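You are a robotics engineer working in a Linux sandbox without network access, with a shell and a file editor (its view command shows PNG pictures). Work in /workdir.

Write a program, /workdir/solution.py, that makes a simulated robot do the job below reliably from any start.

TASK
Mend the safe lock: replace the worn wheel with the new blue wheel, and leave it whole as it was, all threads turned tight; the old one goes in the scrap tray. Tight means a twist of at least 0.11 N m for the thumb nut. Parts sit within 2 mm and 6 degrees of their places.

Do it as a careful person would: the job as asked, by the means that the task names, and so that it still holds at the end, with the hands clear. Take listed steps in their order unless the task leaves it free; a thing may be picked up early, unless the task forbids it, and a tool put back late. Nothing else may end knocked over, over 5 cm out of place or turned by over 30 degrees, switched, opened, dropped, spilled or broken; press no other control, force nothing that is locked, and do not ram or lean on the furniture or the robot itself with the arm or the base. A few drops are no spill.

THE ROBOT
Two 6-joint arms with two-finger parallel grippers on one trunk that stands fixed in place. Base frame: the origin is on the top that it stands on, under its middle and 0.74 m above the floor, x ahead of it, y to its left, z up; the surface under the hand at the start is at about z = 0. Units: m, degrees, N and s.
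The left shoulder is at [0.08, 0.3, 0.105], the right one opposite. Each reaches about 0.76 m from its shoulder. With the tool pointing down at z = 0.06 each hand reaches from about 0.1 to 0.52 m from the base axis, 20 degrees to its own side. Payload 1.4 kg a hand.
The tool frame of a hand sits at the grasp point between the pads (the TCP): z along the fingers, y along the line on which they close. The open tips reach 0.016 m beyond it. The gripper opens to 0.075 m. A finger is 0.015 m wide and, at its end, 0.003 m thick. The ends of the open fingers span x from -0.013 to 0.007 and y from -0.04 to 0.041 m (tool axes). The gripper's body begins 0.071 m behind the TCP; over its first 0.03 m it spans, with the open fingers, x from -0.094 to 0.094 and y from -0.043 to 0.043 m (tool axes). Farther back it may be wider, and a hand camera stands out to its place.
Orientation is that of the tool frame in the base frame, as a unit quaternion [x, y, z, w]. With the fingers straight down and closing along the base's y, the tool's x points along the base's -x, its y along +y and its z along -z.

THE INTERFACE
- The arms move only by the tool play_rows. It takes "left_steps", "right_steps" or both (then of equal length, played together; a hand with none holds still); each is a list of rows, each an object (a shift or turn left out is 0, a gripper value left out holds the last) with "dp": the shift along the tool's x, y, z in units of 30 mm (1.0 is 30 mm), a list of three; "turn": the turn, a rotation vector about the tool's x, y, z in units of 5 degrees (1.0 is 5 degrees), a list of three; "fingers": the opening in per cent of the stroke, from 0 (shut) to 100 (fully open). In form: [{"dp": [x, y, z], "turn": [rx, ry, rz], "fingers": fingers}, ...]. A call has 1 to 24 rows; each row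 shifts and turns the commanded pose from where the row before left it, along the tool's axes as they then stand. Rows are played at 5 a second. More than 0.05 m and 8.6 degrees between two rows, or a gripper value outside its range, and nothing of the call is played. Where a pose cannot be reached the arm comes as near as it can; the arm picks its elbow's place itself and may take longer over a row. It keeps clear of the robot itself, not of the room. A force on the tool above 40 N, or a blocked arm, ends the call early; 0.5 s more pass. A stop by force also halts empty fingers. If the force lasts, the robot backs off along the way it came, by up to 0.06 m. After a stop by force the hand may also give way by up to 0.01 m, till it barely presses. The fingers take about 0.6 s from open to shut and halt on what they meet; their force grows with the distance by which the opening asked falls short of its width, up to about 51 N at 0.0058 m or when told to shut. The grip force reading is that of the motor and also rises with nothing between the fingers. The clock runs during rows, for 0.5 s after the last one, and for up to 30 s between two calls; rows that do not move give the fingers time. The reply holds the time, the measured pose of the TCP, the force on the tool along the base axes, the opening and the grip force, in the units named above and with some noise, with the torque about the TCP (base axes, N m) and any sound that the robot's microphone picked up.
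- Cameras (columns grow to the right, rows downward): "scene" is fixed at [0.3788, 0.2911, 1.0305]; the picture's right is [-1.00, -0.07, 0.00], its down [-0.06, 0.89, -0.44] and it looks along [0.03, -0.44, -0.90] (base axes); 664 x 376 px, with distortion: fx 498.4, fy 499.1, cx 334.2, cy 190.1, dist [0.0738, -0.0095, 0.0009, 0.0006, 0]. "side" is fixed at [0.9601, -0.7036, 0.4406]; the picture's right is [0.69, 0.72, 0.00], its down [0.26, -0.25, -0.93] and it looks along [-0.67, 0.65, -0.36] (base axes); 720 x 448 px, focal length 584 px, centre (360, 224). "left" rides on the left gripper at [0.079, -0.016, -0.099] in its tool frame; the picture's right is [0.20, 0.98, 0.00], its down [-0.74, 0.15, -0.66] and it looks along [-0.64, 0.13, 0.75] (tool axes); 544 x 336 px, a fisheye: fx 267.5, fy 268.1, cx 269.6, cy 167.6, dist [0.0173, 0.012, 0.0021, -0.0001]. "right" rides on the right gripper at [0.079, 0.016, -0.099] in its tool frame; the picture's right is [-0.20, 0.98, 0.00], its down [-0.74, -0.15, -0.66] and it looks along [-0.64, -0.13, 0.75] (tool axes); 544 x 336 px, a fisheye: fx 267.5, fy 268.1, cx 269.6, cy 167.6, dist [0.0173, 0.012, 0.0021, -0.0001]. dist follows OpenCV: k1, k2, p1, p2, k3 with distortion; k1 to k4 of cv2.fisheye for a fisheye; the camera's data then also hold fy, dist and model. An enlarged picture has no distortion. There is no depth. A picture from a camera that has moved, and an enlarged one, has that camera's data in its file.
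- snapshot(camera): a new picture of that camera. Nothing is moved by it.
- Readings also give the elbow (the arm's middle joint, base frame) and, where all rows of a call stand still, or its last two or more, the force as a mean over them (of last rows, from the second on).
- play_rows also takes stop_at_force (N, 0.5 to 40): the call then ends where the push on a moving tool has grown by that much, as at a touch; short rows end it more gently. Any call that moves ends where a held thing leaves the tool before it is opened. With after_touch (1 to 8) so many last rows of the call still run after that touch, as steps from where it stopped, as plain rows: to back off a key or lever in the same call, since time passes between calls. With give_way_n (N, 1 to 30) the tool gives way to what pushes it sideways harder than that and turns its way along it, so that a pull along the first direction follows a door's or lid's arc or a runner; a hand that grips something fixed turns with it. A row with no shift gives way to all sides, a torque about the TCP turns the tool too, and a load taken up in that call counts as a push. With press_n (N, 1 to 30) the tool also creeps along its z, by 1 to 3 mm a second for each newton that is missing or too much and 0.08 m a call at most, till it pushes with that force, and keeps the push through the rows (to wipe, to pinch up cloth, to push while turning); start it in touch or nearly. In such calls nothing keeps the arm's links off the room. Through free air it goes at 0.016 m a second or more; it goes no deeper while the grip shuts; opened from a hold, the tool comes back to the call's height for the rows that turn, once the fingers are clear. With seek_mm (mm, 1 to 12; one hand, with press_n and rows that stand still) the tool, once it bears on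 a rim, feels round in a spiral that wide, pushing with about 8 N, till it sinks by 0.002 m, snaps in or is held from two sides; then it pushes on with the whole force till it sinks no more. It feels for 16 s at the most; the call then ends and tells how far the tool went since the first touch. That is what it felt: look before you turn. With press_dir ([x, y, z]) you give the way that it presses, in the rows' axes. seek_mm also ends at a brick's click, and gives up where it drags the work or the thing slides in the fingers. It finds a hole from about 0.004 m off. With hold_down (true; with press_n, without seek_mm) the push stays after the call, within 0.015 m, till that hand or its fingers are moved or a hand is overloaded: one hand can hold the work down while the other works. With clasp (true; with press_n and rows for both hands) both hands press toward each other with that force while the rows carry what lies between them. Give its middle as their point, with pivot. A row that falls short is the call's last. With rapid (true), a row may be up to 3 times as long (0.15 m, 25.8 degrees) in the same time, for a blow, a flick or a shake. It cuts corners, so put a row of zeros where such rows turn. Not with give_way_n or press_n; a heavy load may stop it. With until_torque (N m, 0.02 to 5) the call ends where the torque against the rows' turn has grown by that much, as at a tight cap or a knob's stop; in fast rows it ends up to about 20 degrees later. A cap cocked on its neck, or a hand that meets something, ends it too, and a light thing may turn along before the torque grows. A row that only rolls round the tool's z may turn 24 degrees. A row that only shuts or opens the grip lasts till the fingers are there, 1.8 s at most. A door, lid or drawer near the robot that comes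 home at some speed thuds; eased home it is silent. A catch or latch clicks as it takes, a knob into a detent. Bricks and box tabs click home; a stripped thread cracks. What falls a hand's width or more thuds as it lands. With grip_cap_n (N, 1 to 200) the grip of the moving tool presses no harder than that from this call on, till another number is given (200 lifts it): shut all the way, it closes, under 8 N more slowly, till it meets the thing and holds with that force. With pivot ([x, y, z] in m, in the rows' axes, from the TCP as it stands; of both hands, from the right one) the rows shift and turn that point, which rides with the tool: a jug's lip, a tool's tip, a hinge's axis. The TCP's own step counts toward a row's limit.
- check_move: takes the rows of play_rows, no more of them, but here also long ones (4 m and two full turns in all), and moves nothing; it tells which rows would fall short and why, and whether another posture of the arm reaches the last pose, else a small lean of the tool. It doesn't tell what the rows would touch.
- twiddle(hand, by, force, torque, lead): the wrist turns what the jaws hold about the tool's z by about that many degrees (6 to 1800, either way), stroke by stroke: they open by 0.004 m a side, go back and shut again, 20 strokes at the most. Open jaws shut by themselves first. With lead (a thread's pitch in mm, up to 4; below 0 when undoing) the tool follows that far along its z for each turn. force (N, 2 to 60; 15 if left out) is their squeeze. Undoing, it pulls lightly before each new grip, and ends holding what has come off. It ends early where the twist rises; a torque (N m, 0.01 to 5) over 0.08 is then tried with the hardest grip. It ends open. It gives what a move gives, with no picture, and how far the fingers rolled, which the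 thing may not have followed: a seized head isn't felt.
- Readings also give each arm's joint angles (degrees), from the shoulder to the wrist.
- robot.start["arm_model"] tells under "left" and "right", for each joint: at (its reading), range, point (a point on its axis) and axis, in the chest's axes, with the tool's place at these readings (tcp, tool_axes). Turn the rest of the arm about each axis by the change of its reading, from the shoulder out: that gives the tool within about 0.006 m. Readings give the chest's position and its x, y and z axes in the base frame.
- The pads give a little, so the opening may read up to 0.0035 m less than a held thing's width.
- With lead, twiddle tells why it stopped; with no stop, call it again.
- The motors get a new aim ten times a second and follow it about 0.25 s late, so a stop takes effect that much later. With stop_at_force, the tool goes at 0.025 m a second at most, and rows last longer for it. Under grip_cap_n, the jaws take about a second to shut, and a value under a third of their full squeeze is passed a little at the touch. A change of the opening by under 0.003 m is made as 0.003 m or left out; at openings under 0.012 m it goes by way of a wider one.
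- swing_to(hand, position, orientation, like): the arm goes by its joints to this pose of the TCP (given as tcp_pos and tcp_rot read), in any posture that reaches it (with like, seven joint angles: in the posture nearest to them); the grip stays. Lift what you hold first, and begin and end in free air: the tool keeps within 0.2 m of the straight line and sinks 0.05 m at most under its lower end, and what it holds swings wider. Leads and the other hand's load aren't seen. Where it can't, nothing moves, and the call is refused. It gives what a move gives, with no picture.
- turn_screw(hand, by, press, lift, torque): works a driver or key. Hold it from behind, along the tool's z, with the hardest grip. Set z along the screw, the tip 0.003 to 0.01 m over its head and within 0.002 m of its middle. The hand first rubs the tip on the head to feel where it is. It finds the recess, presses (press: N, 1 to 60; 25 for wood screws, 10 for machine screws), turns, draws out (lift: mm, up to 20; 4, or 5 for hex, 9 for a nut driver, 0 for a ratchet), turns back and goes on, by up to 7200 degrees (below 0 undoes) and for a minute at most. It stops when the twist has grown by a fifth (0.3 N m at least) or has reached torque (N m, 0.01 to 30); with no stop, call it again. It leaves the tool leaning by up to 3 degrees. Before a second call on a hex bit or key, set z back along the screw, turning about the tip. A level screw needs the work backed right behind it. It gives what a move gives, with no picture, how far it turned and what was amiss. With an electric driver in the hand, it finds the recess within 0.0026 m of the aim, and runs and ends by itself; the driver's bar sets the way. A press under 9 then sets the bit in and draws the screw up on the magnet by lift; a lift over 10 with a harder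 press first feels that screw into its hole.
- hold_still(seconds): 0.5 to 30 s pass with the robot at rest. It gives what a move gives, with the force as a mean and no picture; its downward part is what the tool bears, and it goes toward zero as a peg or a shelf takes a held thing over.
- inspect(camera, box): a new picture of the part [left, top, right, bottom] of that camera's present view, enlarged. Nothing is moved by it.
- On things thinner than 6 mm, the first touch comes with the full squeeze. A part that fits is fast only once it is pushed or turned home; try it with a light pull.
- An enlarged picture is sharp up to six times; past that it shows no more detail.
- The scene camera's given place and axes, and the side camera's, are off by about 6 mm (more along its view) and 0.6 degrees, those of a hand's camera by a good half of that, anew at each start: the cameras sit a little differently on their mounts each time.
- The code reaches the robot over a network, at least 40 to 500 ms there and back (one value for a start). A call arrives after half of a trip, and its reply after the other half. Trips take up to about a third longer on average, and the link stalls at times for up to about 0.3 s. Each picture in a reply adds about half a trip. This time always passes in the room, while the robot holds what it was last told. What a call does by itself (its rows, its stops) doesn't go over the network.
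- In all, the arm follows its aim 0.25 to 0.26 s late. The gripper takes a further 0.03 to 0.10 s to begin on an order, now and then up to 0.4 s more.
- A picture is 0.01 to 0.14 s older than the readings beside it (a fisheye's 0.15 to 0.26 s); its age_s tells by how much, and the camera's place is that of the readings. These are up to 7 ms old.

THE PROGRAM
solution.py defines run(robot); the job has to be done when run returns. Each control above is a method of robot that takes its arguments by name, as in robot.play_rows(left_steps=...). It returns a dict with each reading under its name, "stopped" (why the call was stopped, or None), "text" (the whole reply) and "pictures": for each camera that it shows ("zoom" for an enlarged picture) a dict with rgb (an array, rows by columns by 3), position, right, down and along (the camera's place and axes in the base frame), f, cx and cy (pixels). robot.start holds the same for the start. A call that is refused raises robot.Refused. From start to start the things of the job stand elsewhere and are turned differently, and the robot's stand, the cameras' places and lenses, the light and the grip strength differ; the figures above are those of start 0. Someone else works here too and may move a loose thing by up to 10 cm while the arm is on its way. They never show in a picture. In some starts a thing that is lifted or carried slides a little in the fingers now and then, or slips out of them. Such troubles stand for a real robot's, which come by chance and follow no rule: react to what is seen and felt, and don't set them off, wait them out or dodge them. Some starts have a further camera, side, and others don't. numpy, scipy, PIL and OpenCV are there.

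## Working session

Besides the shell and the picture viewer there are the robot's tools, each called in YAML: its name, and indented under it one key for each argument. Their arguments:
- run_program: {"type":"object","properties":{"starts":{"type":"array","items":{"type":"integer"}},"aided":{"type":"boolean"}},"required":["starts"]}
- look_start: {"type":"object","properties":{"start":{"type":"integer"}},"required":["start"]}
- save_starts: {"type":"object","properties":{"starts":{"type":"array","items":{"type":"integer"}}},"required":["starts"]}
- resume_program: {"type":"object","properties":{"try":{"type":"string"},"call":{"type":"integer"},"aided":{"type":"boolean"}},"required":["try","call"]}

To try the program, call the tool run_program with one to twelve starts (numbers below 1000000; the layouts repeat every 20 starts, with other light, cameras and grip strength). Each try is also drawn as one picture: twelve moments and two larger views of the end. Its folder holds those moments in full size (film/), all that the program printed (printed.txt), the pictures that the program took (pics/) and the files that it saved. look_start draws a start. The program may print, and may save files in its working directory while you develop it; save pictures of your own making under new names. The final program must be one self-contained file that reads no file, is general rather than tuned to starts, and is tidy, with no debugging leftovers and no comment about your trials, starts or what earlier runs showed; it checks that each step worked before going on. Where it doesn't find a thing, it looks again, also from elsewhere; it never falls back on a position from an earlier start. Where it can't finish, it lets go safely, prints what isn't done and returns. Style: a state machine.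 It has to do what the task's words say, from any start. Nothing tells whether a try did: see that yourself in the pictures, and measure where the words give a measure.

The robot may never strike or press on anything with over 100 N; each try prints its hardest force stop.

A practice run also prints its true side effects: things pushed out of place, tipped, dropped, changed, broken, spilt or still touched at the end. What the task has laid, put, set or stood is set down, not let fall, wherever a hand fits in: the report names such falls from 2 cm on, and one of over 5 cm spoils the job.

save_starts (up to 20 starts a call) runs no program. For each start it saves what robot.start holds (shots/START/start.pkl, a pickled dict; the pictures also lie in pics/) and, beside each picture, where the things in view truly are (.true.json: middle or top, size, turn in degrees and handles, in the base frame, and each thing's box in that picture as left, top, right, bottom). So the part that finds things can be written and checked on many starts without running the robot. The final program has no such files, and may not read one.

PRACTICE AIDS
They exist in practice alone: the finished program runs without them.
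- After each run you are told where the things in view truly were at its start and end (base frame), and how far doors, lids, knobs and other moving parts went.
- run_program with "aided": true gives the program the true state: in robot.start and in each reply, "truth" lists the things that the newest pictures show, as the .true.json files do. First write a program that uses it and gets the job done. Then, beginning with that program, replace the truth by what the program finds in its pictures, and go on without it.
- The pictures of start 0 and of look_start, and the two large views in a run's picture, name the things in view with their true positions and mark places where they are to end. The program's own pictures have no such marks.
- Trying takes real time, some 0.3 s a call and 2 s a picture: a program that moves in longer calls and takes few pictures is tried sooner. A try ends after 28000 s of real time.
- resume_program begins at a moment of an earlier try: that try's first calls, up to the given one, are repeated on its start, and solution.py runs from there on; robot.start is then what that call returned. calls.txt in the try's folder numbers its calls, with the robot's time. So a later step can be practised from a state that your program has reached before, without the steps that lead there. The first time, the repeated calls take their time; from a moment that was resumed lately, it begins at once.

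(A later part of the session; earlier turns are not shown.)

```bash
cd /workdir; wc -l src/*.py dbg.py; cat src/a_geometry.py src/b_vision.py
```

```text
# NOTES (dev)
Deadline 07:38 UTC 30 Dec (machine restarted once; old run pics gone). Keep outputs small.
   80 src/a_geometry.py
  324 src/b_vision.py
   88 src/c_models.py
  307 src/d_arm.py
  157 src/e_bench.py
  237 src/f_hands.py
  334 src/g_job.py
  117 dbg.py
 1644 total
import itertools
from collections import namedtuple

import cv2
import numpy as np
from scipy.spatial import ConvexHull
from scipy.spatial.transform import Rotation

MM = 0.001
DEG = np.pi / 180
UP = np.array([0.0, 0.0, 1.0])
FINGERS_DOWN = np.diag([-1.0, 1.0, -1.0])


class Trouble(Exception):
    """A step did not work out; the text says what is amiss."""


# ---------------------------------------------------------------- geometry

def turn(vector):
    return Rotation.from_rotvec(vector).as_matrix()


def turn_vector(matrix):
    return Rotation.from_matrix(matrix[:3, :3]).as_rotvec()


def frame(position=(0, 0, 0), axes=None):
    pose = np.eye(4)
    pose[:3, 3] = position
    if axes is not None:
        pose[:3, :3] = axes
    return pose


def upright(position, yaw=0.0):
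    return frame(position, turn(UP * yaw))


def shifted(pose, shift):
    return frame(shift) @ pose


def inverse(pose):
    return frame(-pose[:3, :3].T @ pose[:3, 3], pose[:3, :3].T)


def carry(pose, points):
    return np.asarray(points) @ pose[:3, :3].T + pose[:3, 3]


def difference(goal, pose):
    """Shift and turn, in the outer axes, that take pose to goal."""
    return np.r_[goal[:3, 3] - pose[:3, 3], turn_vector(goal[:3, :3] @ pose[:3, :3].T)]


def nudged(pose, step):
    return frame(pose[:3, 3] + step[:3], turn(step[3:]) @ pose[:3, :3])


def yaw_of(pose):
    return np.arctan2(pose[1, 0], pose[0, 0])


def tilt_of(pose):
    return np.arccos(min(1.0, abs(pose[2, 2])))


def wrapped(angle, period=2 * np.pi):
    return (angle + period / 2) % period - period / 2


def length(vector):
    return np.linalg.norm(vector, axis=-1)


def unit(vector):
    return vector / (length(vector)[..., None] + 1e-12)


# ---------------------------------------------------------------- shapes

# How a material differs from its surroundings, as weights on relative red, green and blue.
GREEN = (-2.6, 2.0, 0.6)
BRASS = (1.3, 0.3, -1.4)
GOLD = (1.0, 0.6, -1.0)
BLUE = (-1.2, 0.0, 1.2)
RED = (1.6, -1.6, 0.0)
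BRIGHT = (0.2, 0.2, 0.5)
DARK = (-0.2, -0.7, 0.0)
LIT = (0.4, 0.4, 0.0)
ANY = (0.0, 0.0, 0.0)


class Prism:
    """An upright convex body, or with no height a flat mark, and the edges that it shows."""

    def __init__(self, outline, normals, heights, tint, crease=None, foot=True):
        self.outline, self.normals = outline, normals
        self.low, self.high = heights
        self.tint, self.crease, self.foot = tint, crease, foot
        every = max(1, len(outline) // 24)
        sides = np.unique(np.c_[normals, (normals * outline).sum(1)][::every].round(6), axis=0)
        lids = [[0, 0, 1, self.high], [0, 0, -1, -self.low]]
        self.walls = np.r_[np.insert(sides, 2, 0, axis=1), lids] if self.high > self.low else None

    def edges(self, eye):
        facing = ((eye[:2] - self.outline) * self.normals).sum(1) > 0
        normals = np.c_[self.normals, np.zeros(len(facing))]
        tangents = np.cross(UP, normals)
        top = np.c_[self.outline, np.full(len(facing), self.high)]
        if self.high == self.low:
            return [(top, tangents, -normals, self.tint)]
        found = [(top[~facing], tangents[~facing], -normals[~facing], self.tint)]
        if self.crease:
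            found.append((top[facing], tangents[facing], -normals[facing], self.crease))
        if self.foot:
            found.append((top[facing] - UP * (self.high - self.low), tangents[facing], UP, self.tint))
        levels = np.arange(self.low + 1.2 * MM, self.high - 0.8 * MM, 2 * MM)
        for i in np.flatnonzero(facing != np.roll(facing, 1)):
            pair = self.normals[[i - 1, i]]
            corner = np.linalg.solve(pair, (pair * self.outline[[i - 1, i]]).sum(1))
            found.append((np.c_[np.tile(corner, (len(levels), 1)), levels], UP,
                          -normals[i] - normals[i - 1], self.tint))
        return found


def disc(x, y, radius, heights, tint, **options):
    """A cylinder; all measures in mm."""
    angles = np.linspace(0, 2 * np.pi, 24 * int(np.clip(radius / 4, 1, 3)), endpoint=False)
    normals = np.c_[np.cos(angles), np.sin(angles)]
    return Prism((normals * radius + (x, y)) * MM, normals, np.multiply(heights, MM), tint, **options)


def block(x, y, half, heights, tint, rounding=0, **options):
    """A box with the given half length and half width; all measures in mm."""
    outline, normals = [], []
    for nx, ny in (1, 0), (0, 1), (-1, 0), (0, -1):
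        reach = half[abs(nx)] - max(2, rounding)
        for along in np.linspace(-reach, reach, int(reach / 1.5) + 2):
            outline.append((x + nx * half[0] - ny * along, y + ny * half[1] + nx * along))
            normals.append((nx, ny))
        centre = np.subtract(outline[-1], (nx * rounding, ny * rounding))
        for angle in np.arctan2(ny, nx) + np.arange(15, 90 if rounding else 0, 15) * DEG:
            normals.append((np.cos(angle), np.sin(angle)))
            outline.append(centre + np.multiply(normals[-1], rounding))
    return Prism(np.array(outline) * MM, np.array(normals, float), np.multiply(heights, MM), tint, **options)


class Wedge:
    """A convex body given by its corners; it only blocks the sight."""

    def __init__(self, corners):
        self.walls = np.unique(ConvexHull(np.multiply(corners, MM)).equations.round(6), axis=0) * (1, 1, 1, -1)

    def edges(self, eye):
        return []


class Line:
    """A straight edge that shows from where the camera sits; measures in mm."""

    walls = None

    def __init__(self, start, end, inward, count, tint):
        self.row = np.linspace(start, end, count) * MM, unit(np.subtract(end, start)), np.array(inward), tint

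    def edges(self, eye):
        return [self.row]


def opposite(tint):
    return tuple(-weight for weight in tint)


def strength(change, tints):
    """How well a relative change of colour agrees with a tint."""
    return np.where(tints.any(-1), (change * tints).sum(-1), 0.7 * length(change))


def hidden(points, eye, walls, margin):
    """Which of the points lie behind the convex body with these walls."""
    gap = walls[:, 3] + margin - points @ walls[:, :3].T
    rate = (eye - points) @ walls[:, :3].T
    hit = gap / np.where(abs(rate) < 1e-9, 1e-9, rate)
    enter = np.where(rate <= -1e-9, hit, 0).max(1)
    leave = np.where(rate > -1e-9, hit, 1).min(1)
    return np.maximum(enter, 0) < leave


class Shape:
    """Prisms, each with its place in the shape's own frame."""

    def __init__(self, *prisms):
        self.pieces = [(np.eye(4), prism) for prism in prisms]

    def joined(self, *placed):
        """This shape together with others, each given with its place."""
        whole = Shape()
        whole.pieces = self.pieces + [(place @ at, prism) for other, place in placed for at, prism in other.pieces]
        return whole

    def rims(self):
        """Points round the tops of its bodies."""
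        return np.vstack([carry(at, np.insert(prism.outline, 2, prism.high, axis=1)) for at, prism in self.pieces])

    def hides(self, points, eye, margin):
        covered = np.zeros(len(points), bool)
        for at, prism in self.pieces:
            if prism.walls is not None:
                back = inverse(at)
                covered |= hidden(carry(back, points), carry(back, eye), prism.walls, margin)
        return covered

    def gap(self, points):
        """About how near the nearest of the points comes; below 0 if it is inside."""
        gaps = [(carry(inverse(at), points) @ prism.walls[:, :3].T - prism.walls[:, 3]).max(1).min()
                for at, prism in self.pieces if prism.walls is not None]
        return min(gaps)

    def edges(self, eye):
        rows = []
        for at, prism in self.pieces:
            for points, tangents, inward, tint in prism.edges(carry(inverse(at), eye)):
                if tint and len(points):
                    columns = carry(at, points), tangents @ at[:3, :3].T, inward @ at[:3, :3].T, tint
                    rows.append(np.hstack([np.broadcast_to(column, points.shape) for column in columns]))
        rows = np.vstack(rows)
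        return rows[~self.hides(rows[:, :3], eye, -0.25 * MM)]


# ---------------------------------------------------------------- pictures

Match = namedtuple("Match", "pose share count spread")


class View:
    """An undistorted picture, where it was taken from, and what blocks its sight."""

    def __init__(self, picture, pose, blockers=()):
        self.image = picture["rgb"].astype(np.float32)
        self.f = picture["f"]
        self.centre = np.array([picture["cx"], picture["cy"]]) - 0.5
        self.size = np.array(self.image.shape[1::-1])
        self.pose, self.blockers = pose, blockers

    def project(self, points):
        local = carry(inverse(self.pose), points)
        return local[..., :2] / np.maximum(local[..., 2:], 1e-3) * self.f + self.centre

    def inside(self, pixels, border=3):
        return ((pixels > border) & (pixels < self.size - 1 - border)).all(-1)

    def blocked(self, points, margin=1.2 * MM):
        covered = np.zeros(len(points), bool)
        for shape, pose in self.blockers:
            back = inverse(pose)
            covered |= shape.hides(carry(back, points), carry(back, self.pose[:3, 3]), margin)
        return covered

    def pixels_per_metre(self, pose):
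        return self.f / max(carry(inverse(self.pose), pose[:3, 3])[2], 0.05)

    def sample(self, pixels):
        pixels = pixels.astype(np.float32)
        return cv2.remap(self.image, pixels[..., 0], pixels[..., 1], cv2.INTER_LINEAR, borderMode=cv2.BORDER_REPLICATE)

    def outline(self, shape, pose, clipped=True):
        """The shape's edges in sight: points, their pixels, normals into the shape, and tints."""
        rows = shape.edges(carry(inverse(pose), self.pose[:3, 3]))
        points = carry(pose, rows[:, :3])
        pixels = self.project(points)
        along, inward = (self.project(points + 1e-4 * rows[:, k:k + 3] @ pose[:3, :3].T) - pixels for k in (3, 6))
        normals = unit(along)[:, ::-1] * (1, -1)
        normals *= np.where((normals * inward).sum(1) < 0, -1, 1)[:, None]
        keep = self.inside(pixels) & ~self.blocked(points) if clipped else slice(None)
        return rows[keep, :3], pixels[keep], normals[keep], rows[keep, 9:]

    def steps(self, pixels, normals, tints, reach):
        """How far along each normal the best colour step lies, and how strong it is."""
        offsets = np.arange(-reach - 4, reach + 4.01, 0.5)
        line = pixels[:, None] + offsets[None, :, None] * normals[:, None]
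        across = (normals[:, ::-1] * (1, -1))[:, None]
        profile = sum(self.sample(line + k * across) for k in (-1.2, 0, 1.2)) / 3
        taps = np.arange(-3, 3.01, 0.5)
        kernel = taps * np.exp(-taps ** 2 / 2)
        windows = np.lib.stride_tricks.sliding_window_view(profile, len(taps), axis=1)
        change = windows @ (kernel / kernel[taps > 0].sum())
        offsets = offsets[6:-6]
        tinted = strength(change / (windows.mean(-1) + 8), tints[:, None])
        crisp = length(change)
        peak = (crisp[:, 1:-1] >= crisp[:, :-2]) & (crisp[:, 1:-1] > crisp[:, 2:])
        merit = np.clip(tinted[:, 1:-1], 0, 0.45) * np.exp(-(offsets[1:-1] / reach) ** 2) * peak
        rows, best = np.arange(len(pixels)), merit.argmax(1) + 1
        before, at, after = (crisp[rows, best + k] for k in (-1, 0, 1))
        fine = 0.25 * (before - after) / np.minimum(before - 2 * at + after, -1e-6)
        return offsets[best] + np.clip(fine, -0.25, 0.25), tinted[rows, best] * (merit.max(1) > 0)

    def hits(self, shape, pose):
        """For each of the shape's edge points in sight, whether the picture has an edge there."""
        _, pixels, normals, tints = self.outline(shape, pose)
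        if not len(pixels):
            return np.zeros(0, bool)
        miss, clearness = self.steps(pixels, normals, tints, 3)
        return (abs(miss) < 2) & (clearness > 0.1)


def camera_pose(picture):
    axes = np.array([picture[name] for name in ("right", "down", "along")], float).T
    return frame(picture["position"], Rotation.from_matrix(axes).as_matrix())


def fit(shape, guess, views, slack, reach=4 * MM):
    """Move the shape till its edges lie on the pictures' edges.

    slack holds how far the guess may be off along and about its own axes, in mm and degrees.
    """
    trust = np.diag(1 / (np.array(slack) * np.repeat([MM, DEG], 3)) ** 2)
    pose, share, count, normal = guess, 0.0, 0, trust
    for narrowing in 1, 1, 0.6, 0.35, 0.2, 0.1, 0.1:
        slopes, misses, weights, limits = [], [], [], []
        for view in views:
            points, pixels, normals, tints = view.outline(shape, pose)
            if not len(points):
                continue
            span = max(2.0, round(reach * narrowing * view.pixels_per_metre(pose)))
            miss, clearness = view.steps(pixels, normals, tints, span)
            moves = [nudged(np.eye(4), step) for step in np.eye(6) * 1e-5]
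            slopes.append(np.stack([((view.project(carry(pose @ move, points)) - pixels) * normals).sum(1)
                                    for move in moves], 1) / 1e-5)
            misses.append(miss)
            weights.append(np.clip((clearness - 0.05) / 0.12, 0, 1))
            limits.append(np.full(len(miss), max(0.6, span / 4)))
        if not slopes:
            return Match(guess, 0.0, 0, np.array(slack, float))
        slope, miss, weight, limit = map(np.concatenate, (slopes, misses, weights, limits))
        drift = inverse(guess) @ pose
        drift = np.r_[drift[:3, 3], turn_vector(drift)]
        step = np.zeros(6)
        for softening in 4, 2, 1, 1, 1:
            robust = weight / (1 + ((miss - slope @ step) / (limit * softening)) ** 2) ** 2 / (limit + 0.4) ** 2
            normal = slope.T @ (slope * robust[:, None]) + trust
            step = np.linalg.solve(normal, slope.T @ (robust * miss) - trust @ drift)
        pose = pose @ nudged(np.eye(4), step)
        count = int(((abs(miss - slope @ step) < 1.3) & (weight > 0.3)).sum())
        share = count / len(miss)
    return Match(pose, share, count, np.sqrt(np.diag(np.linalg.inv(normal))) / np.repeat([MM, DEG], 3))


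def scan(shape, guess, view, span, step, yaws=(0.0,), best=1):
    """Slide the shape over its level round the guess; gives the poses that match the picture best."""
    blur = max(1.0, 0.7 * step * view.pixels_per_metre(guess))
    tones = cv2.GaussianBlur(np.log(view.image + 8), (0, 0), blur)
    gradient = np.stack(np.gradient(tones, axis=(1, 0)), -1) * blur * 2.5
    ticks = np.arange(-span, span + step / 2, step)
    shifts = np.array([(x, y, 0) for x in ticks for y in ticks])
    scores = []
    for yaw in yaws:
        pose = guess @ upright((0, 0, 0), yaw)
        points, _, normals, tints = view.outline(shape, pose, clipped=False)
        chosen = np.unique(np.linspace(0, len(points) - 1, 140).astype(int))
        pixels = view.project(carry(pose, points[chosen])[None] + shifts[:, None])
        column, row = np.moveaxis(np.clip(pixels.round().astype(int), 0, view.size - 1), -1, 0)
        response = strength(np.einsum("gnca,na->gnc", gradient[row, column], normals[chosen]), tints[chosen])
        scores.append((np.clip(response / 0.25, -0.5, 1) * view.inside(pixels)).mean(1))
    scores, poses = np.array(scores), []
    for _ in range(best):
        i, j = np.unravel_index(scores.argmax(), scores.shape)
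        poses.append(shifted(guess @ upright((0, 0, 0), yaws[i]), shifts[j]))
        scores[:, length(shifts - shifts[j]) < 4 * step] = -1
    return poses


def level_grid(centre, span, step, height):
    ticks = np.arange(-span, span + step / 2, step)
    return np.stack(np.broadcast_arrays(centre[0] + ticks[:, None], centre[1] + ticks, height), -1)


def patches(view, tint, radius, centre, span):
    """Places round the centre, on its level, where a patch of this tint and size stands out; the clearest first."""
    points = level_grid(centre, span, radius / 4, centre[2])
    pixels = view.project(points)
    tones = np.log(view.sample(pixels) + 8)
    change = cv2.GaussianBlur(tones, (0, 0), 2.5) - cv2.GaussianBlur(tones, (0, 0), 8)
    score = strength(change, np.array(tint)) * view.inside(pixels)
    peaks = (score == cv2.dilate(score, np.ones((13, 13)))) & (score > 0.02)
    return points[peaks][np.argsort(-score[peaks])]


def find_notch(view, pose, radius, height, notch):
    """The angle, in the pose's own axes, at which a disc's rim has its notch, and how clearly that stands out."""
    half, floor, step = notch[0] / 2, radius - notch[1], 0.5 * MM
    deep, wide = np.linspace(floor + 0.8 * MM, radius - 1.2 * MM, 5), np.linspace(-0.7, 0.7, 5) * half
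    pairs = [[(r, side * (half + out), height) for r in deep] for side in (-1, 1) for out in (-step, step)]
    pairs += [[(floor + out, y, height) for y in wide] for out in (step, -step)]
    angles = np.arange(0, 360, 0.5) * DEG
    points = carry(pose, np.einsum("aij,nj->ani", turn(UP * angles[:, None]), np.reshape(pairs, (-1, 3))))
    tones = np.log(view.sample(view.project(points)) + 8).reshape(len(angles), 3, 2, 5, 3)
    seen = ~view.blocked(points.reshape(-1, 3), 0.5 * MM).reshape(len(angles), -1).any(1)
    sides = np.sqrt(np.minimum(length(tones[:, :, 0] - tones[:, :, 1]), 0.6).mean(2))
    scores = np.convolve(np.tile(sides.prod(1) * seen, 3), np.ones(3) / 3, "same")[len(angles):2 * len(angles)]
    best = angles[scores.argmax()]
    return best, scores.max() / (scores[abs(wrapped(angles - best)) > 30 * DEG].max() + 0.005)
```

```bash
cd /workdir; cat src/c_models.py src/d_arm.py
```

```text
# ---------------------------------------------------------------- the things of the job

class Thing:
    """Something on the bench. Its frame lies at its foot; measures are given in mm.

    patch: the tint and radius of a patch on its top that gives it away from afar.
    period: the turn in degrees after which it looks the same; 0 for a round thing.
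    """

    notch = None

    def __init__(self, name, shape, size, patch, period=0):
        self.name, self.shape, self.period = name, shape, period * DEG
        self.length, self.width, self.height = np.multiply(size, MM)
        self.tint, self.patch = patch[0], patch[1] * MM
        self.radius = np.hypot(self.length, self.width) / 2 if period else self.width / 2
        self.foot = shape.pieces[0][1].outline @ np.eye(2, 3)

    def distance(self, pose, points):
        """How far the points are from its footprint, seen from above."""
        local = carry(inverse(pose), points)[..., :2]
        if not self.period:
            return length(local) - self.radius
        return length(np.maximum(abs(local) - (self.length / 2, self.width / 2), 0))

    def cage(self, pose, room):
        """Corners of a box that holds it with room to spare."""
        x, y = self.length / 2 + room, self.width / 2 + room
        return carry(pose, list(itertools.product((-x, x), (-y, y), (0, self.height))))


class Part(Thing):
    """A loose part of the lock.

    hold: how far over its foot the fingertips take it; seat: its place in the lock;
    entry: the height of its foot at which its hole meets the post or stud; notch: the notch's width and depth.
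    """

    def __init__(self, name, shape, size, patch, hold, seat, entry, notch=None, period=0):
        super().__init__(name, shape, size, patch, period)
        self.hold, self.entry, self.seat = hold * MM, entry * MM, frame(np.multiply(seat, MM))
        self.notch = None if notch is None else np.multiply(notch, MM)


def mark(x, y, radius, height, tint):
    return disc(x, y, radius, (height, height), tint)


def wheel(name, body, face, patch, level):
    shape = Shape(disc(0, 0, 23, (0.1, 7), body), mark(0, 0, 15, 7, face), mark(0, 0, 6.4, 7, ANY))
    return Part(name, shape, (46, 46, 7), patch, hold=1.5, seat=(0, 0, level), entry=48, notch=(5, 5))


def thumb_nut(name, x):
    shape = Shape(disc(0, 0, 12.5, (4.2, 12.7), BRASS, crease=LIT), disc(0, 0, 7, (0, 4.2), None))
    return Part(name, shape, (25, 25, 12.7), (BRASS, 12), hold=4, seat=(x, 0, 52), entry=65)


NUTS = thumb_nut("outer thumb nut", -42), thumb_nut("bolt-side thumb nut", 42)
HOOD = Part("hood", Shape(block(0, 0, (53.9, 28.9), (0, 43.85), DARK, foot=False),
                          mark(0, 0, 7, 44.3, BRASS), mark(0, 0, 4.9, 44.3, opposite(BRASS))),
            (108, 58, 44), (DARK, 40), hold=20, seat=(0, 0, 8), entry=24, period=180)
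CAM = Part("drive cam", Shape(disc(0, 0, 16.9, (0.5, 7.8), ANY, crease=ANY), mark(0, 0, 6.4, 7.8, ANY)),
           (34, 34, 7.8), (ANY, 17), hold=2.2, seat=(0, 0, 40), entry=48, notch=(8, 4))
SPACER = Part("spacer", Shape(disc(0, 0, 13, (0, 4), ANY), mark(0, 0, 6.4, 4, ANY)),
              (26, 26, 4), (ANY, 13), hold=0.7, seat=(0, 0, 28.9), entry=48)
RED_WHEEL = wheel("red wheel", GOLD, RED, (RED, 12), 32.9)
WORN_WHEEL = wheel("worn wheel", DARK, BLUE, (DARK, 23), 21.6)
NEW_WHEEL = wheel("blue wheel", GOLD, BLUE, (BLUE, 9), 21.6)

BOLT = block(51.7, 0, (20.2, 11.8), (8, 16), BRASS, foot=False)
SCREWS = [mark(x, y, 4.45, 9.3, BRIGHT) for x in (84, -84) for y in (-37, 37)]
BASE = Thing("lock", Shape(block(0, 0, (94.85, 47.75), (0, 7.8), GREEN), *SCREWS, BOLT,
                           disc(0, 0, 23, (10.4, 17.3), BRASS), mark(0, 0, 15, 17.3, GREEN),
                           disc(0, 0, 13, (17.5, 21.5), ANY),
                           disc(0, 0, 6, (21.5, 46.4), ANY, foot=False), disc(0, 0, 5, (46.4, 48), None),
                           *(disc(x, 0, 2.5, (8, 52), None) for x in (-42, 42)),
                           *(disc(x, 0, 2.5, (52, 63.5), BRIGHT, foot=False) for x in (-42, 42))),
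             (190, 96, 65), (BRASS, 12), period=360)
CLOSED_LOCK = Thing("lock", BASE.shape.joined(*((part.shape, part.seat) for part in (HOOD, *NUTS))),
                    (190, 96, 65), (BRASS, 12), period=180)
TRAY = Thing("scrap tray", Shape(block(0, 0, (69.3, 54.3), (0, 30), RED, rounding=12)),
             (140, 110, 30), (RED, 50), period=180)
STAND = Thing("stand", Shape(disc(0, 0, 42, (0, 12), None)), (84, 84, 12), (ANY, 30))
TRAY_FLOOR = 4 * MM
POST_TOP = 48 * MM


# ---------------------------------------------------------------- the arm

TIP = 16.2 * MM
FULL_OPENING = 75 * MM
TURNING_JOINTS = [0, 1, 3, 4, 5, 6]
RUN_UP = np.array([0.45, -0.8, -1.0, 1.2, 1.0, 1.0]) * DEG


def finger_bodies(opening, sweep=0.0):
    """The room that the fingers take up, also while they open further by sweep."""
    sections = (16.2, -5.5, 2.6), (-11, -40, 7.5), (-52, -95, 25)
    return Shape(*(Wedge([(x, side * (opening / 2 / MM + y), z) for z, back, thick in pair
                          for x in (7, back) for y in (0, thick + sweep / 2 / MM)])
                   for side in (-1, 1) for pair in (sections[:2], sections[1:])))


def finger_outlines(opening):
    lines = (((4.5, 0, 16.24), (-3.5, 0, 16.24), (0, 1, 0), 12), ((-6.7, 0, 14.3), (-21.9, 0.11, -2.84), (0, 1, 0), 24),
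             ((6.37, 3.26, 13), (6.37, 6.66, -7), (0, -1, 0), 30), ((6.4, 1.2, 16), (6.4, 2, 16), (0, 0, -1), 4))
    out = np.array([0, opening / 2 / MM, 0])
    return Shape(*(Line((out + start) * mirror, (out + end) * mirror, np.multiply(inward, mirror), count, opposite(LIT))
                   for mirror in ((1, 1, 1), (1, -1, 1)) for start, end, inward, count in lines))


def row_between(start, goal):
    step = inverse(start) @ goal
    return {"dp": (step[:3, 3] / 0.03).tolist(), "turn": (turn_vector(step) / (5 * DEG)).tolist()}


def box_round(points, camera, lens):
    """The part of a camera's present view that holds these points."""
    local = carry(inverse(camera), points)
    radius = length(local[:, :2])[:, None] + 1e-9
    if lens.get("model") == "fisheye":
        angle = np.arctan2(radius, local[:, 2:])
        spread = angle * (1 + lens["dist"][0] * angle ** 2 + lens["dist"][1] * angle ** 4)
    else:
        spread = radius / np.maximum(local[:, 2:], 0.01)
        spread *= 1 + lens.get("dist", [0])[0] * np.minimum(spread, 1) ** 2
    pixels = local[:, :2] / radius * spread * lens["f"] + (lens["cx"], lens["cy"])
    size = np.array(lens["rgb"].shape[1::-1])
    low, high = np.clip(pixels.min(0), 0, size), np.clip(pixels.max(0), 0, size)
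    half = np.maximum(high - low, size / 4) / 2
    middle = np.clip((low + high) / 2, half, size - half)
    return [int(edge) for edge in np.r_[middle - half, middle + half]]


class SceneCamera:
    def __init__(self, robot):
        self.robot, self.lens = robot, robot.start["pictures"]["scene"]

    def look(self, points):
        """An enlarged picture of these points, and the camera's pose."""
        box = box_round(points, camera_pose(self.lens), self.lens)
        picture = self.robot.inspect(camera="scene", box=box)["pictures"]["zoom"]
        return picture, camera_pose(picture)


class Arm:
    """One arm with its hand camera. Poses are true ones: what the pictures have taught is applied to the readings."""

    def __init__(self, robot, side):
        self.robot, self.side, self.reply = robot, side, robot.start
        model, chest = robot.start["arm_model"][side], np.array(robot.start["chest position"])
        self.rest = np.array(model["at"])[TURNING_JOINTS] * DEG
        self.limits = np.array(model["range"])[TURNING_JOINTS] * DEG + np.array([1, -1]) * DEG
        self.pivots = np.array(model["point"])[TURNING_JOINTS] + chest
        self.axes = unit(np.array(model["axis"])[TURNING_JOINTS])
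        self.tool = frame(model["tcp"] + chest, Rotation.from_matrix(np.array(model["tool_axes"]).T).as_matrix())
        self.lens = robot.start["pictures"][side]
        self.read_mount = self.mount = inverse(self.reading()) @ camera_pose(self.lens)
        self.offsets, self.residue = np.zeros(9), np.zeros(6)
        self.doubt = np.diag(np.r_[np.array([0.8, 0.8, 0.8, 2.5, 2.5, 2]) * DEG, np.array([15, 15, 4]) * MM] ** 2)
        self.drag, self.droop = np.array([0.25, 0.45, 0.4, 0.55, 0.6, 0.45]) * DEG, np.zeros(6)
        self.lose_aim()

    # -- readings and kinematics

    def reading(self):
        return frame(self.reply[self.side + "_tcp_pos"], Rotation.from_quat(self.reply[self.side + "_tcp_rot"]).as_matrix())

    def angles(self):
        return np.array(self.reply[self.side + "_joint angles"])[TURNING_JOINTS] * DEG

    def opening(self):
        return self.reply[self.side + "_gripper_width"]

    def twist(self):
        return self.reply[self.side + "_moment"][2]

    def chain(self, angles):
        """The tool's pose as it would be read at these joint angles, and how each joint moves it."""
        pose, pivots, axes = np.eye(4), [], []
        for pivot, axis, swing in zip(self.pivots, self.axes, turn(self.axes * (angles - self.rest)[:, None])):
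            pivots.append(carry(pose, pivot))
            axes.append(pose[:3, :3] @ axis)
            pose = pose @ frame(pivot - swing @ pivot, swing)
        pose = pose @ self.tool
        return pose, np.c_[np.cross(axes, pose[:3, 3] - np.array(pivots)), axes].T

    def error_basis(self, angles):
        return np.c_[self.chain(angles)[1], np.eye(6)[:, :3]]

    def corrected(self, reading, angles):
        return nudged(reading, self.error_basis(angles) @ self.offsets + self.residue)

    def pose(self):
        return self.corrected(self.reading(), self.angles())

    def learn(self, believed, true):
        """Take in that the tool, believed to be at one pose, was seen to be at another."""
        basis = self.error_basis(self.angles())
        surprise = difference(true, believed) + self.residue
        noise = np.diag(np.repeat([1.0 * MM, 0.25 * DEG], 3) ** 2)
        gain = self.doubt @ basis.T @ np.linalg.inv(basis @ self.doubt @ basis.T + noise)
        self.offsets = self.offsets + gain @ surprise
        self.doubt = self.doubt - gain @ basis @ self.doubt
        self.residue = surprise - basis @ gain @ surprise
        self.goal = self.corrected(self.chain(self.posture)[0], self.posture)

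    def reach(self, points):
        return length(points[..., :2] - self.pivots[0, :2])

    def bearing(self, point):
        away = point[:2] - self.pivots[0, :2]
        return np.arctan2(away[1], away[0])

    def roll(self, pose):
        return wrapped(heading(pose) - self.bearing(pose[:3, 3]))

    def solve(self, goal, seed=None):
        """Joint angles that bring the tool to the goal; out of reach, the tool leans before it falls short."""
        if seed is None:
            seed = np.array([self.bearing(goal[:3, 3]), 25 * DEG, 80 * DEG, 75 * DEG, 90 * DEG, self.roll(goal)])
            seed[[0, 5]] *= np.sign(self.axes[[0, 5], 2])
        angles, weights = np.clip(seed, *self.limits.T), np.repeat([1, 0.02], 3)
        for _ in range(60):
            pose, slopes = self.chain(angles)
            miss = difference(goal, nudged(pose, np.c_[slopes, np.eye(6)[:, :3]] @ self.offsets + self.residue))
            free = np.ones(6, bool)
            for _ in range(2):
                weighted = slopes * weights[:, None] * free
                step = np.linalg.solve(weighted.T @ weighted + 1e-6 * np.eye(6), weighted.T @ (miss * weights))
                free &= abs(np.clip(angles + step, *self.limits.T) - angles) > 1e-9
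            angles = np.clip(angles + step * min(1, 0.25 / (abs(step).max() + 1e-9)), *self.limits.T)
            if abs(step).max() < 1e-4:
                break
        return angles, miss

    def margin(self, goal):
        """The least room, as an angle, that any joint has left at the goal; below 0 if it is out of reach."""
        angles, miss = self.solve(goal)
        short = length(miss[:3]) / 0.05 + length(miss[3:])
        return -short if short > 0.1 * DEG else abs(angles[:, None] - self.limits).min()

    def fouls_robot(self, goal):
        """Whether the robot's own body is in the way of the goal, or nearly so."""
        nearer = shifted(goal, -unit(goal[:3, 3] * (1, 1, 0)) * 6 * MM)
        aims = [self.aim] + [self.chain(self.solve(pose)[0])[0] for pose in (shifted(goal, UP * 0.06), nearer)]
        answer = self.robot.check_move(**{self.side + "_steps": list(map(row_between, aims, aims[1:]))})
        return "body" in answer["text"]

    # -- motion

    def play(self, aims, opening=None, **options):
        """Command the tool through these poses, one a row."""
        for first in range(0, len(aims), 24):
            rows = []
            for aim in aims[first:first + 24]:
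                rows.append(row_between(self.aim, aim))
                if opening is not None:
                    rows[-1]["fingers"] = float(np.clip(opening / FULL_OPENING * 100, 0, 100))
                self.aim = aim
            self.reply = self.robot.play_rows(**{self.side + "_steps": rows}, **options)
            if self.reply["stopped"]:
                self.lose_aim()
                raise Trouble(f"the arm was stopped: {self.reply['stopped']}")

    def lose_aim(self):
        """After a call that left the command somewhere unknown, go on from where the tool is."""
        self.aim, self.goal, self.aim_known = self.reading(), self.pose(), False
        self.posture, self.running = self.angles(), np.zeros(6)

    def regain_aim(self):
        """In free air, set the command outright to where the tool is."""
        self.lose_aim()
        try:
            self.reply = self.robot.swing_to(hand=self.side, position=self.aim[:3, 3].tolist(),
                                             orientation=Rotation.from_matrix(self.aim[:3, :3]).as_quat().tolist(),
                                             like=self.reply[self.side + "_joint angles"])
            self.aim_known = True
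        except self.robot.Refused:
            pass

    def route(self, start, goal, stride, swing):
        """Poses along an arc round the shoulder; the tool turns the way round that the wrist can go."""
        sweep = wrapped(self.bearing(goal[:3, 3]) - self.bearing(start[:3, 3]))
        spin = self.roll(goal) - self.roll(start) + sweep
        lean = turn_vector(turn(-UP * spin) @ goal[:3, :3] @ start[:3, :3].T)
        first, last = start[:3, 3] - self.pivots[0], turn(-UP * sweep) @ (goal[:3, 3] - self.pivots[0])
        count = int(max(length(goal[:3, 3] - start[:3, 3]) / stride, np.hypot(spin, length(lean)) / swing)) + 1
        return [frame(self.pivots[0] + turn(UP * sweep * share) @ (first + (last - first) * share),
                      turn(UP * spin * share) @ turn(lean * share) @ start[:3, :3])
                for share in np.arange(1, count + 1) / count]

    def follow(self, postures, **options):
        """Run through joint postures, leading each joint by what its friction holds it back."""
        aims = [self.aim]
        for angles in postures:
            self.running = np.clip(self.running + (angles - self.posture) / (0.15 * DEG), -1, 1)
            self.posture = angles
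            led = self.chain(np.clip(angles + self.running * self.drag + self.droop, *self.limits.T))[0]
            last, step = aims[-1], difference(led, aims[-1])
            count = int(max(length(step[:3]) / (48 * MM), length(step[3:]) / (8.5 * DEG))) + 1
            aims += [nudged(last, step * (k + 1) / count) for k in range(count)]
        self.play(aims[1:], **options)

    def move(self, *goals, stride=25 * MM, swing=6.5 * DEG, **options):
        """Go through the goals, by this much of a shift and a turn in a row."""
        postures = [self.posture]
        for goal in goals:
            for pose in self.route(self.goal, goal, stride, swing):
                postures.append(self.solve(pose, postures[-1])[0])
            self.goal = goal
        self.follow(postures[1:], **options)

    def shift(self, vector, stride=4 * MM, **options):
        self.move(shifted(self.goal, vector), stride=stride, **options)

    def relax(self):
        """Take the push off whatever the tool touches."""
        self.goal = self.pose()
        self.posture, self.running = self.solve(self.goal, self.posture)[0], np.zeros(6)
        self.follow([self.posture])

    def grip(self, opening, **options):
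        self.play([self.aim], opening, **options)

    def joint_miss(self):
        """How far each joint is short of the posture that it was sent to."""
        wanted, slopes = self.chain(self.posture)
        return np.linalg.lstsq(slopes, difference(wanted, self.reading()), rcond=1e-2)[0]

    def ease_to(self, goal, run_up=RUN_UP):
        """Come down on the goal with every joint running one way, so that its friction acts alike each time."""
        if not self.aim_known:
            self.regain_aim()
        angles, self.goal = self.solve(goal, self.posture)[0], goal
        self.follow([angles + run_up * share for share in (1, 1, 0.66, 0.33, 0, 0)])

    def find_friction(self):
        """Approach the present pose from two sides to learn how far the joints trail and droop."""
        goal, misses = self.goal, []
        for way in (-1, 1) * 2:
            self.ease_to(goal, 1.6 * way * RUN_UP)
            misses.append(self.joint_miss())
        trail = (misses[0] + misses[2] - misses[1] - misses[3]) / 4 * np.sign(RUN_UP)
        self.drag = np.clip(self.drag + trail, 0.1 * DEG, 1.5 * DEG)
        self.droop = np.clip(self.droop + np.mean(misses, 0), -2 * DEG, 2 * DEG)

    def settle(self, goal, across=0.8 * MM, along=1.0 * MM, tries=6):
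        """Ease to the goal, in free air, till the readings show the tool there; tells whether it came near."""
        for attempt in range(tries):
            self.ease_to(goal)
            lag = self.joint_miss()
            if abs(lag).max() > 2.5 * DEG:
                self.lose_aim()
            else:
                self.droop = np.clip(self.droop + 0.4 * lag, -2 * DEG, 2 * DEG)
            miss = difference(self.pose(), goal) / (1 + 0.15 * attempt)
            if length(miss[:2]) < across and abs(miss[2]) < along:
                break
        return length(miss[:3]) < 3 * MM

    # -- sight

    def look(self, points):
        """An enlarged picture of these points from the hand camera, and that camera's pose."""
        box = box_round(points, self.pose() @ self.mount, self.lens)
        picture = self.robot.inspect(camera=self.side, box=box)["pictures"]["zoom"]
        return picture, self.corrected(camera_pose(picture) @ inverse(self.read_mount), self.angles()) @ self.mount

    def find_mount(self):
        """How the camera sits on the hand, going by the open fingertips, and what share of their outline was seen."""
        self.reply = self.robot.hold_still(seconds=0.5)
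        corners = [(x, y * 52 * MM, z) for x, z in ((10 * MM, 25 * MM), (-15 * MM, -5 * MM)) for y in (-1, 1)]
        box = box_round(np.array(corners), self.mount, self.lens)
        picture = self.robot.inspect(camera=self.side, box=box)["pictures"]["zoom"]
        self.read_mount = inverse(self.reading()) @ camera_pose(picture)
        view, tips = View(picture, self.read_mount), finger_outlines(self.opening())
        guess = scan(tips, np.eye(4), view, 14 * MM, 0.8 * MM)[0]
        match = fit(tips, guess, [view], (4, 4, 4, 0.15, 0.15, 0.15), 2.5 * MM)
        return inverse(match.pose) @ self.read_mount, match.share


def heading(tool):
    """The way that the hand camera looks, seen from above."""
    return np.arctan2(-tool[0, 1], tool[1, 1])


def tool_at(tips, yaw, lean=0.0):
    """The tool's pose with the fingertips' middle at this point, leaning about the line on which they close."""
    axes = turn(UP * yaw) @ turn((0, -lean, 0)) @ FINGERS_DOWN
    return frame(tips - axes[:, 2] * TIP, axes)
```

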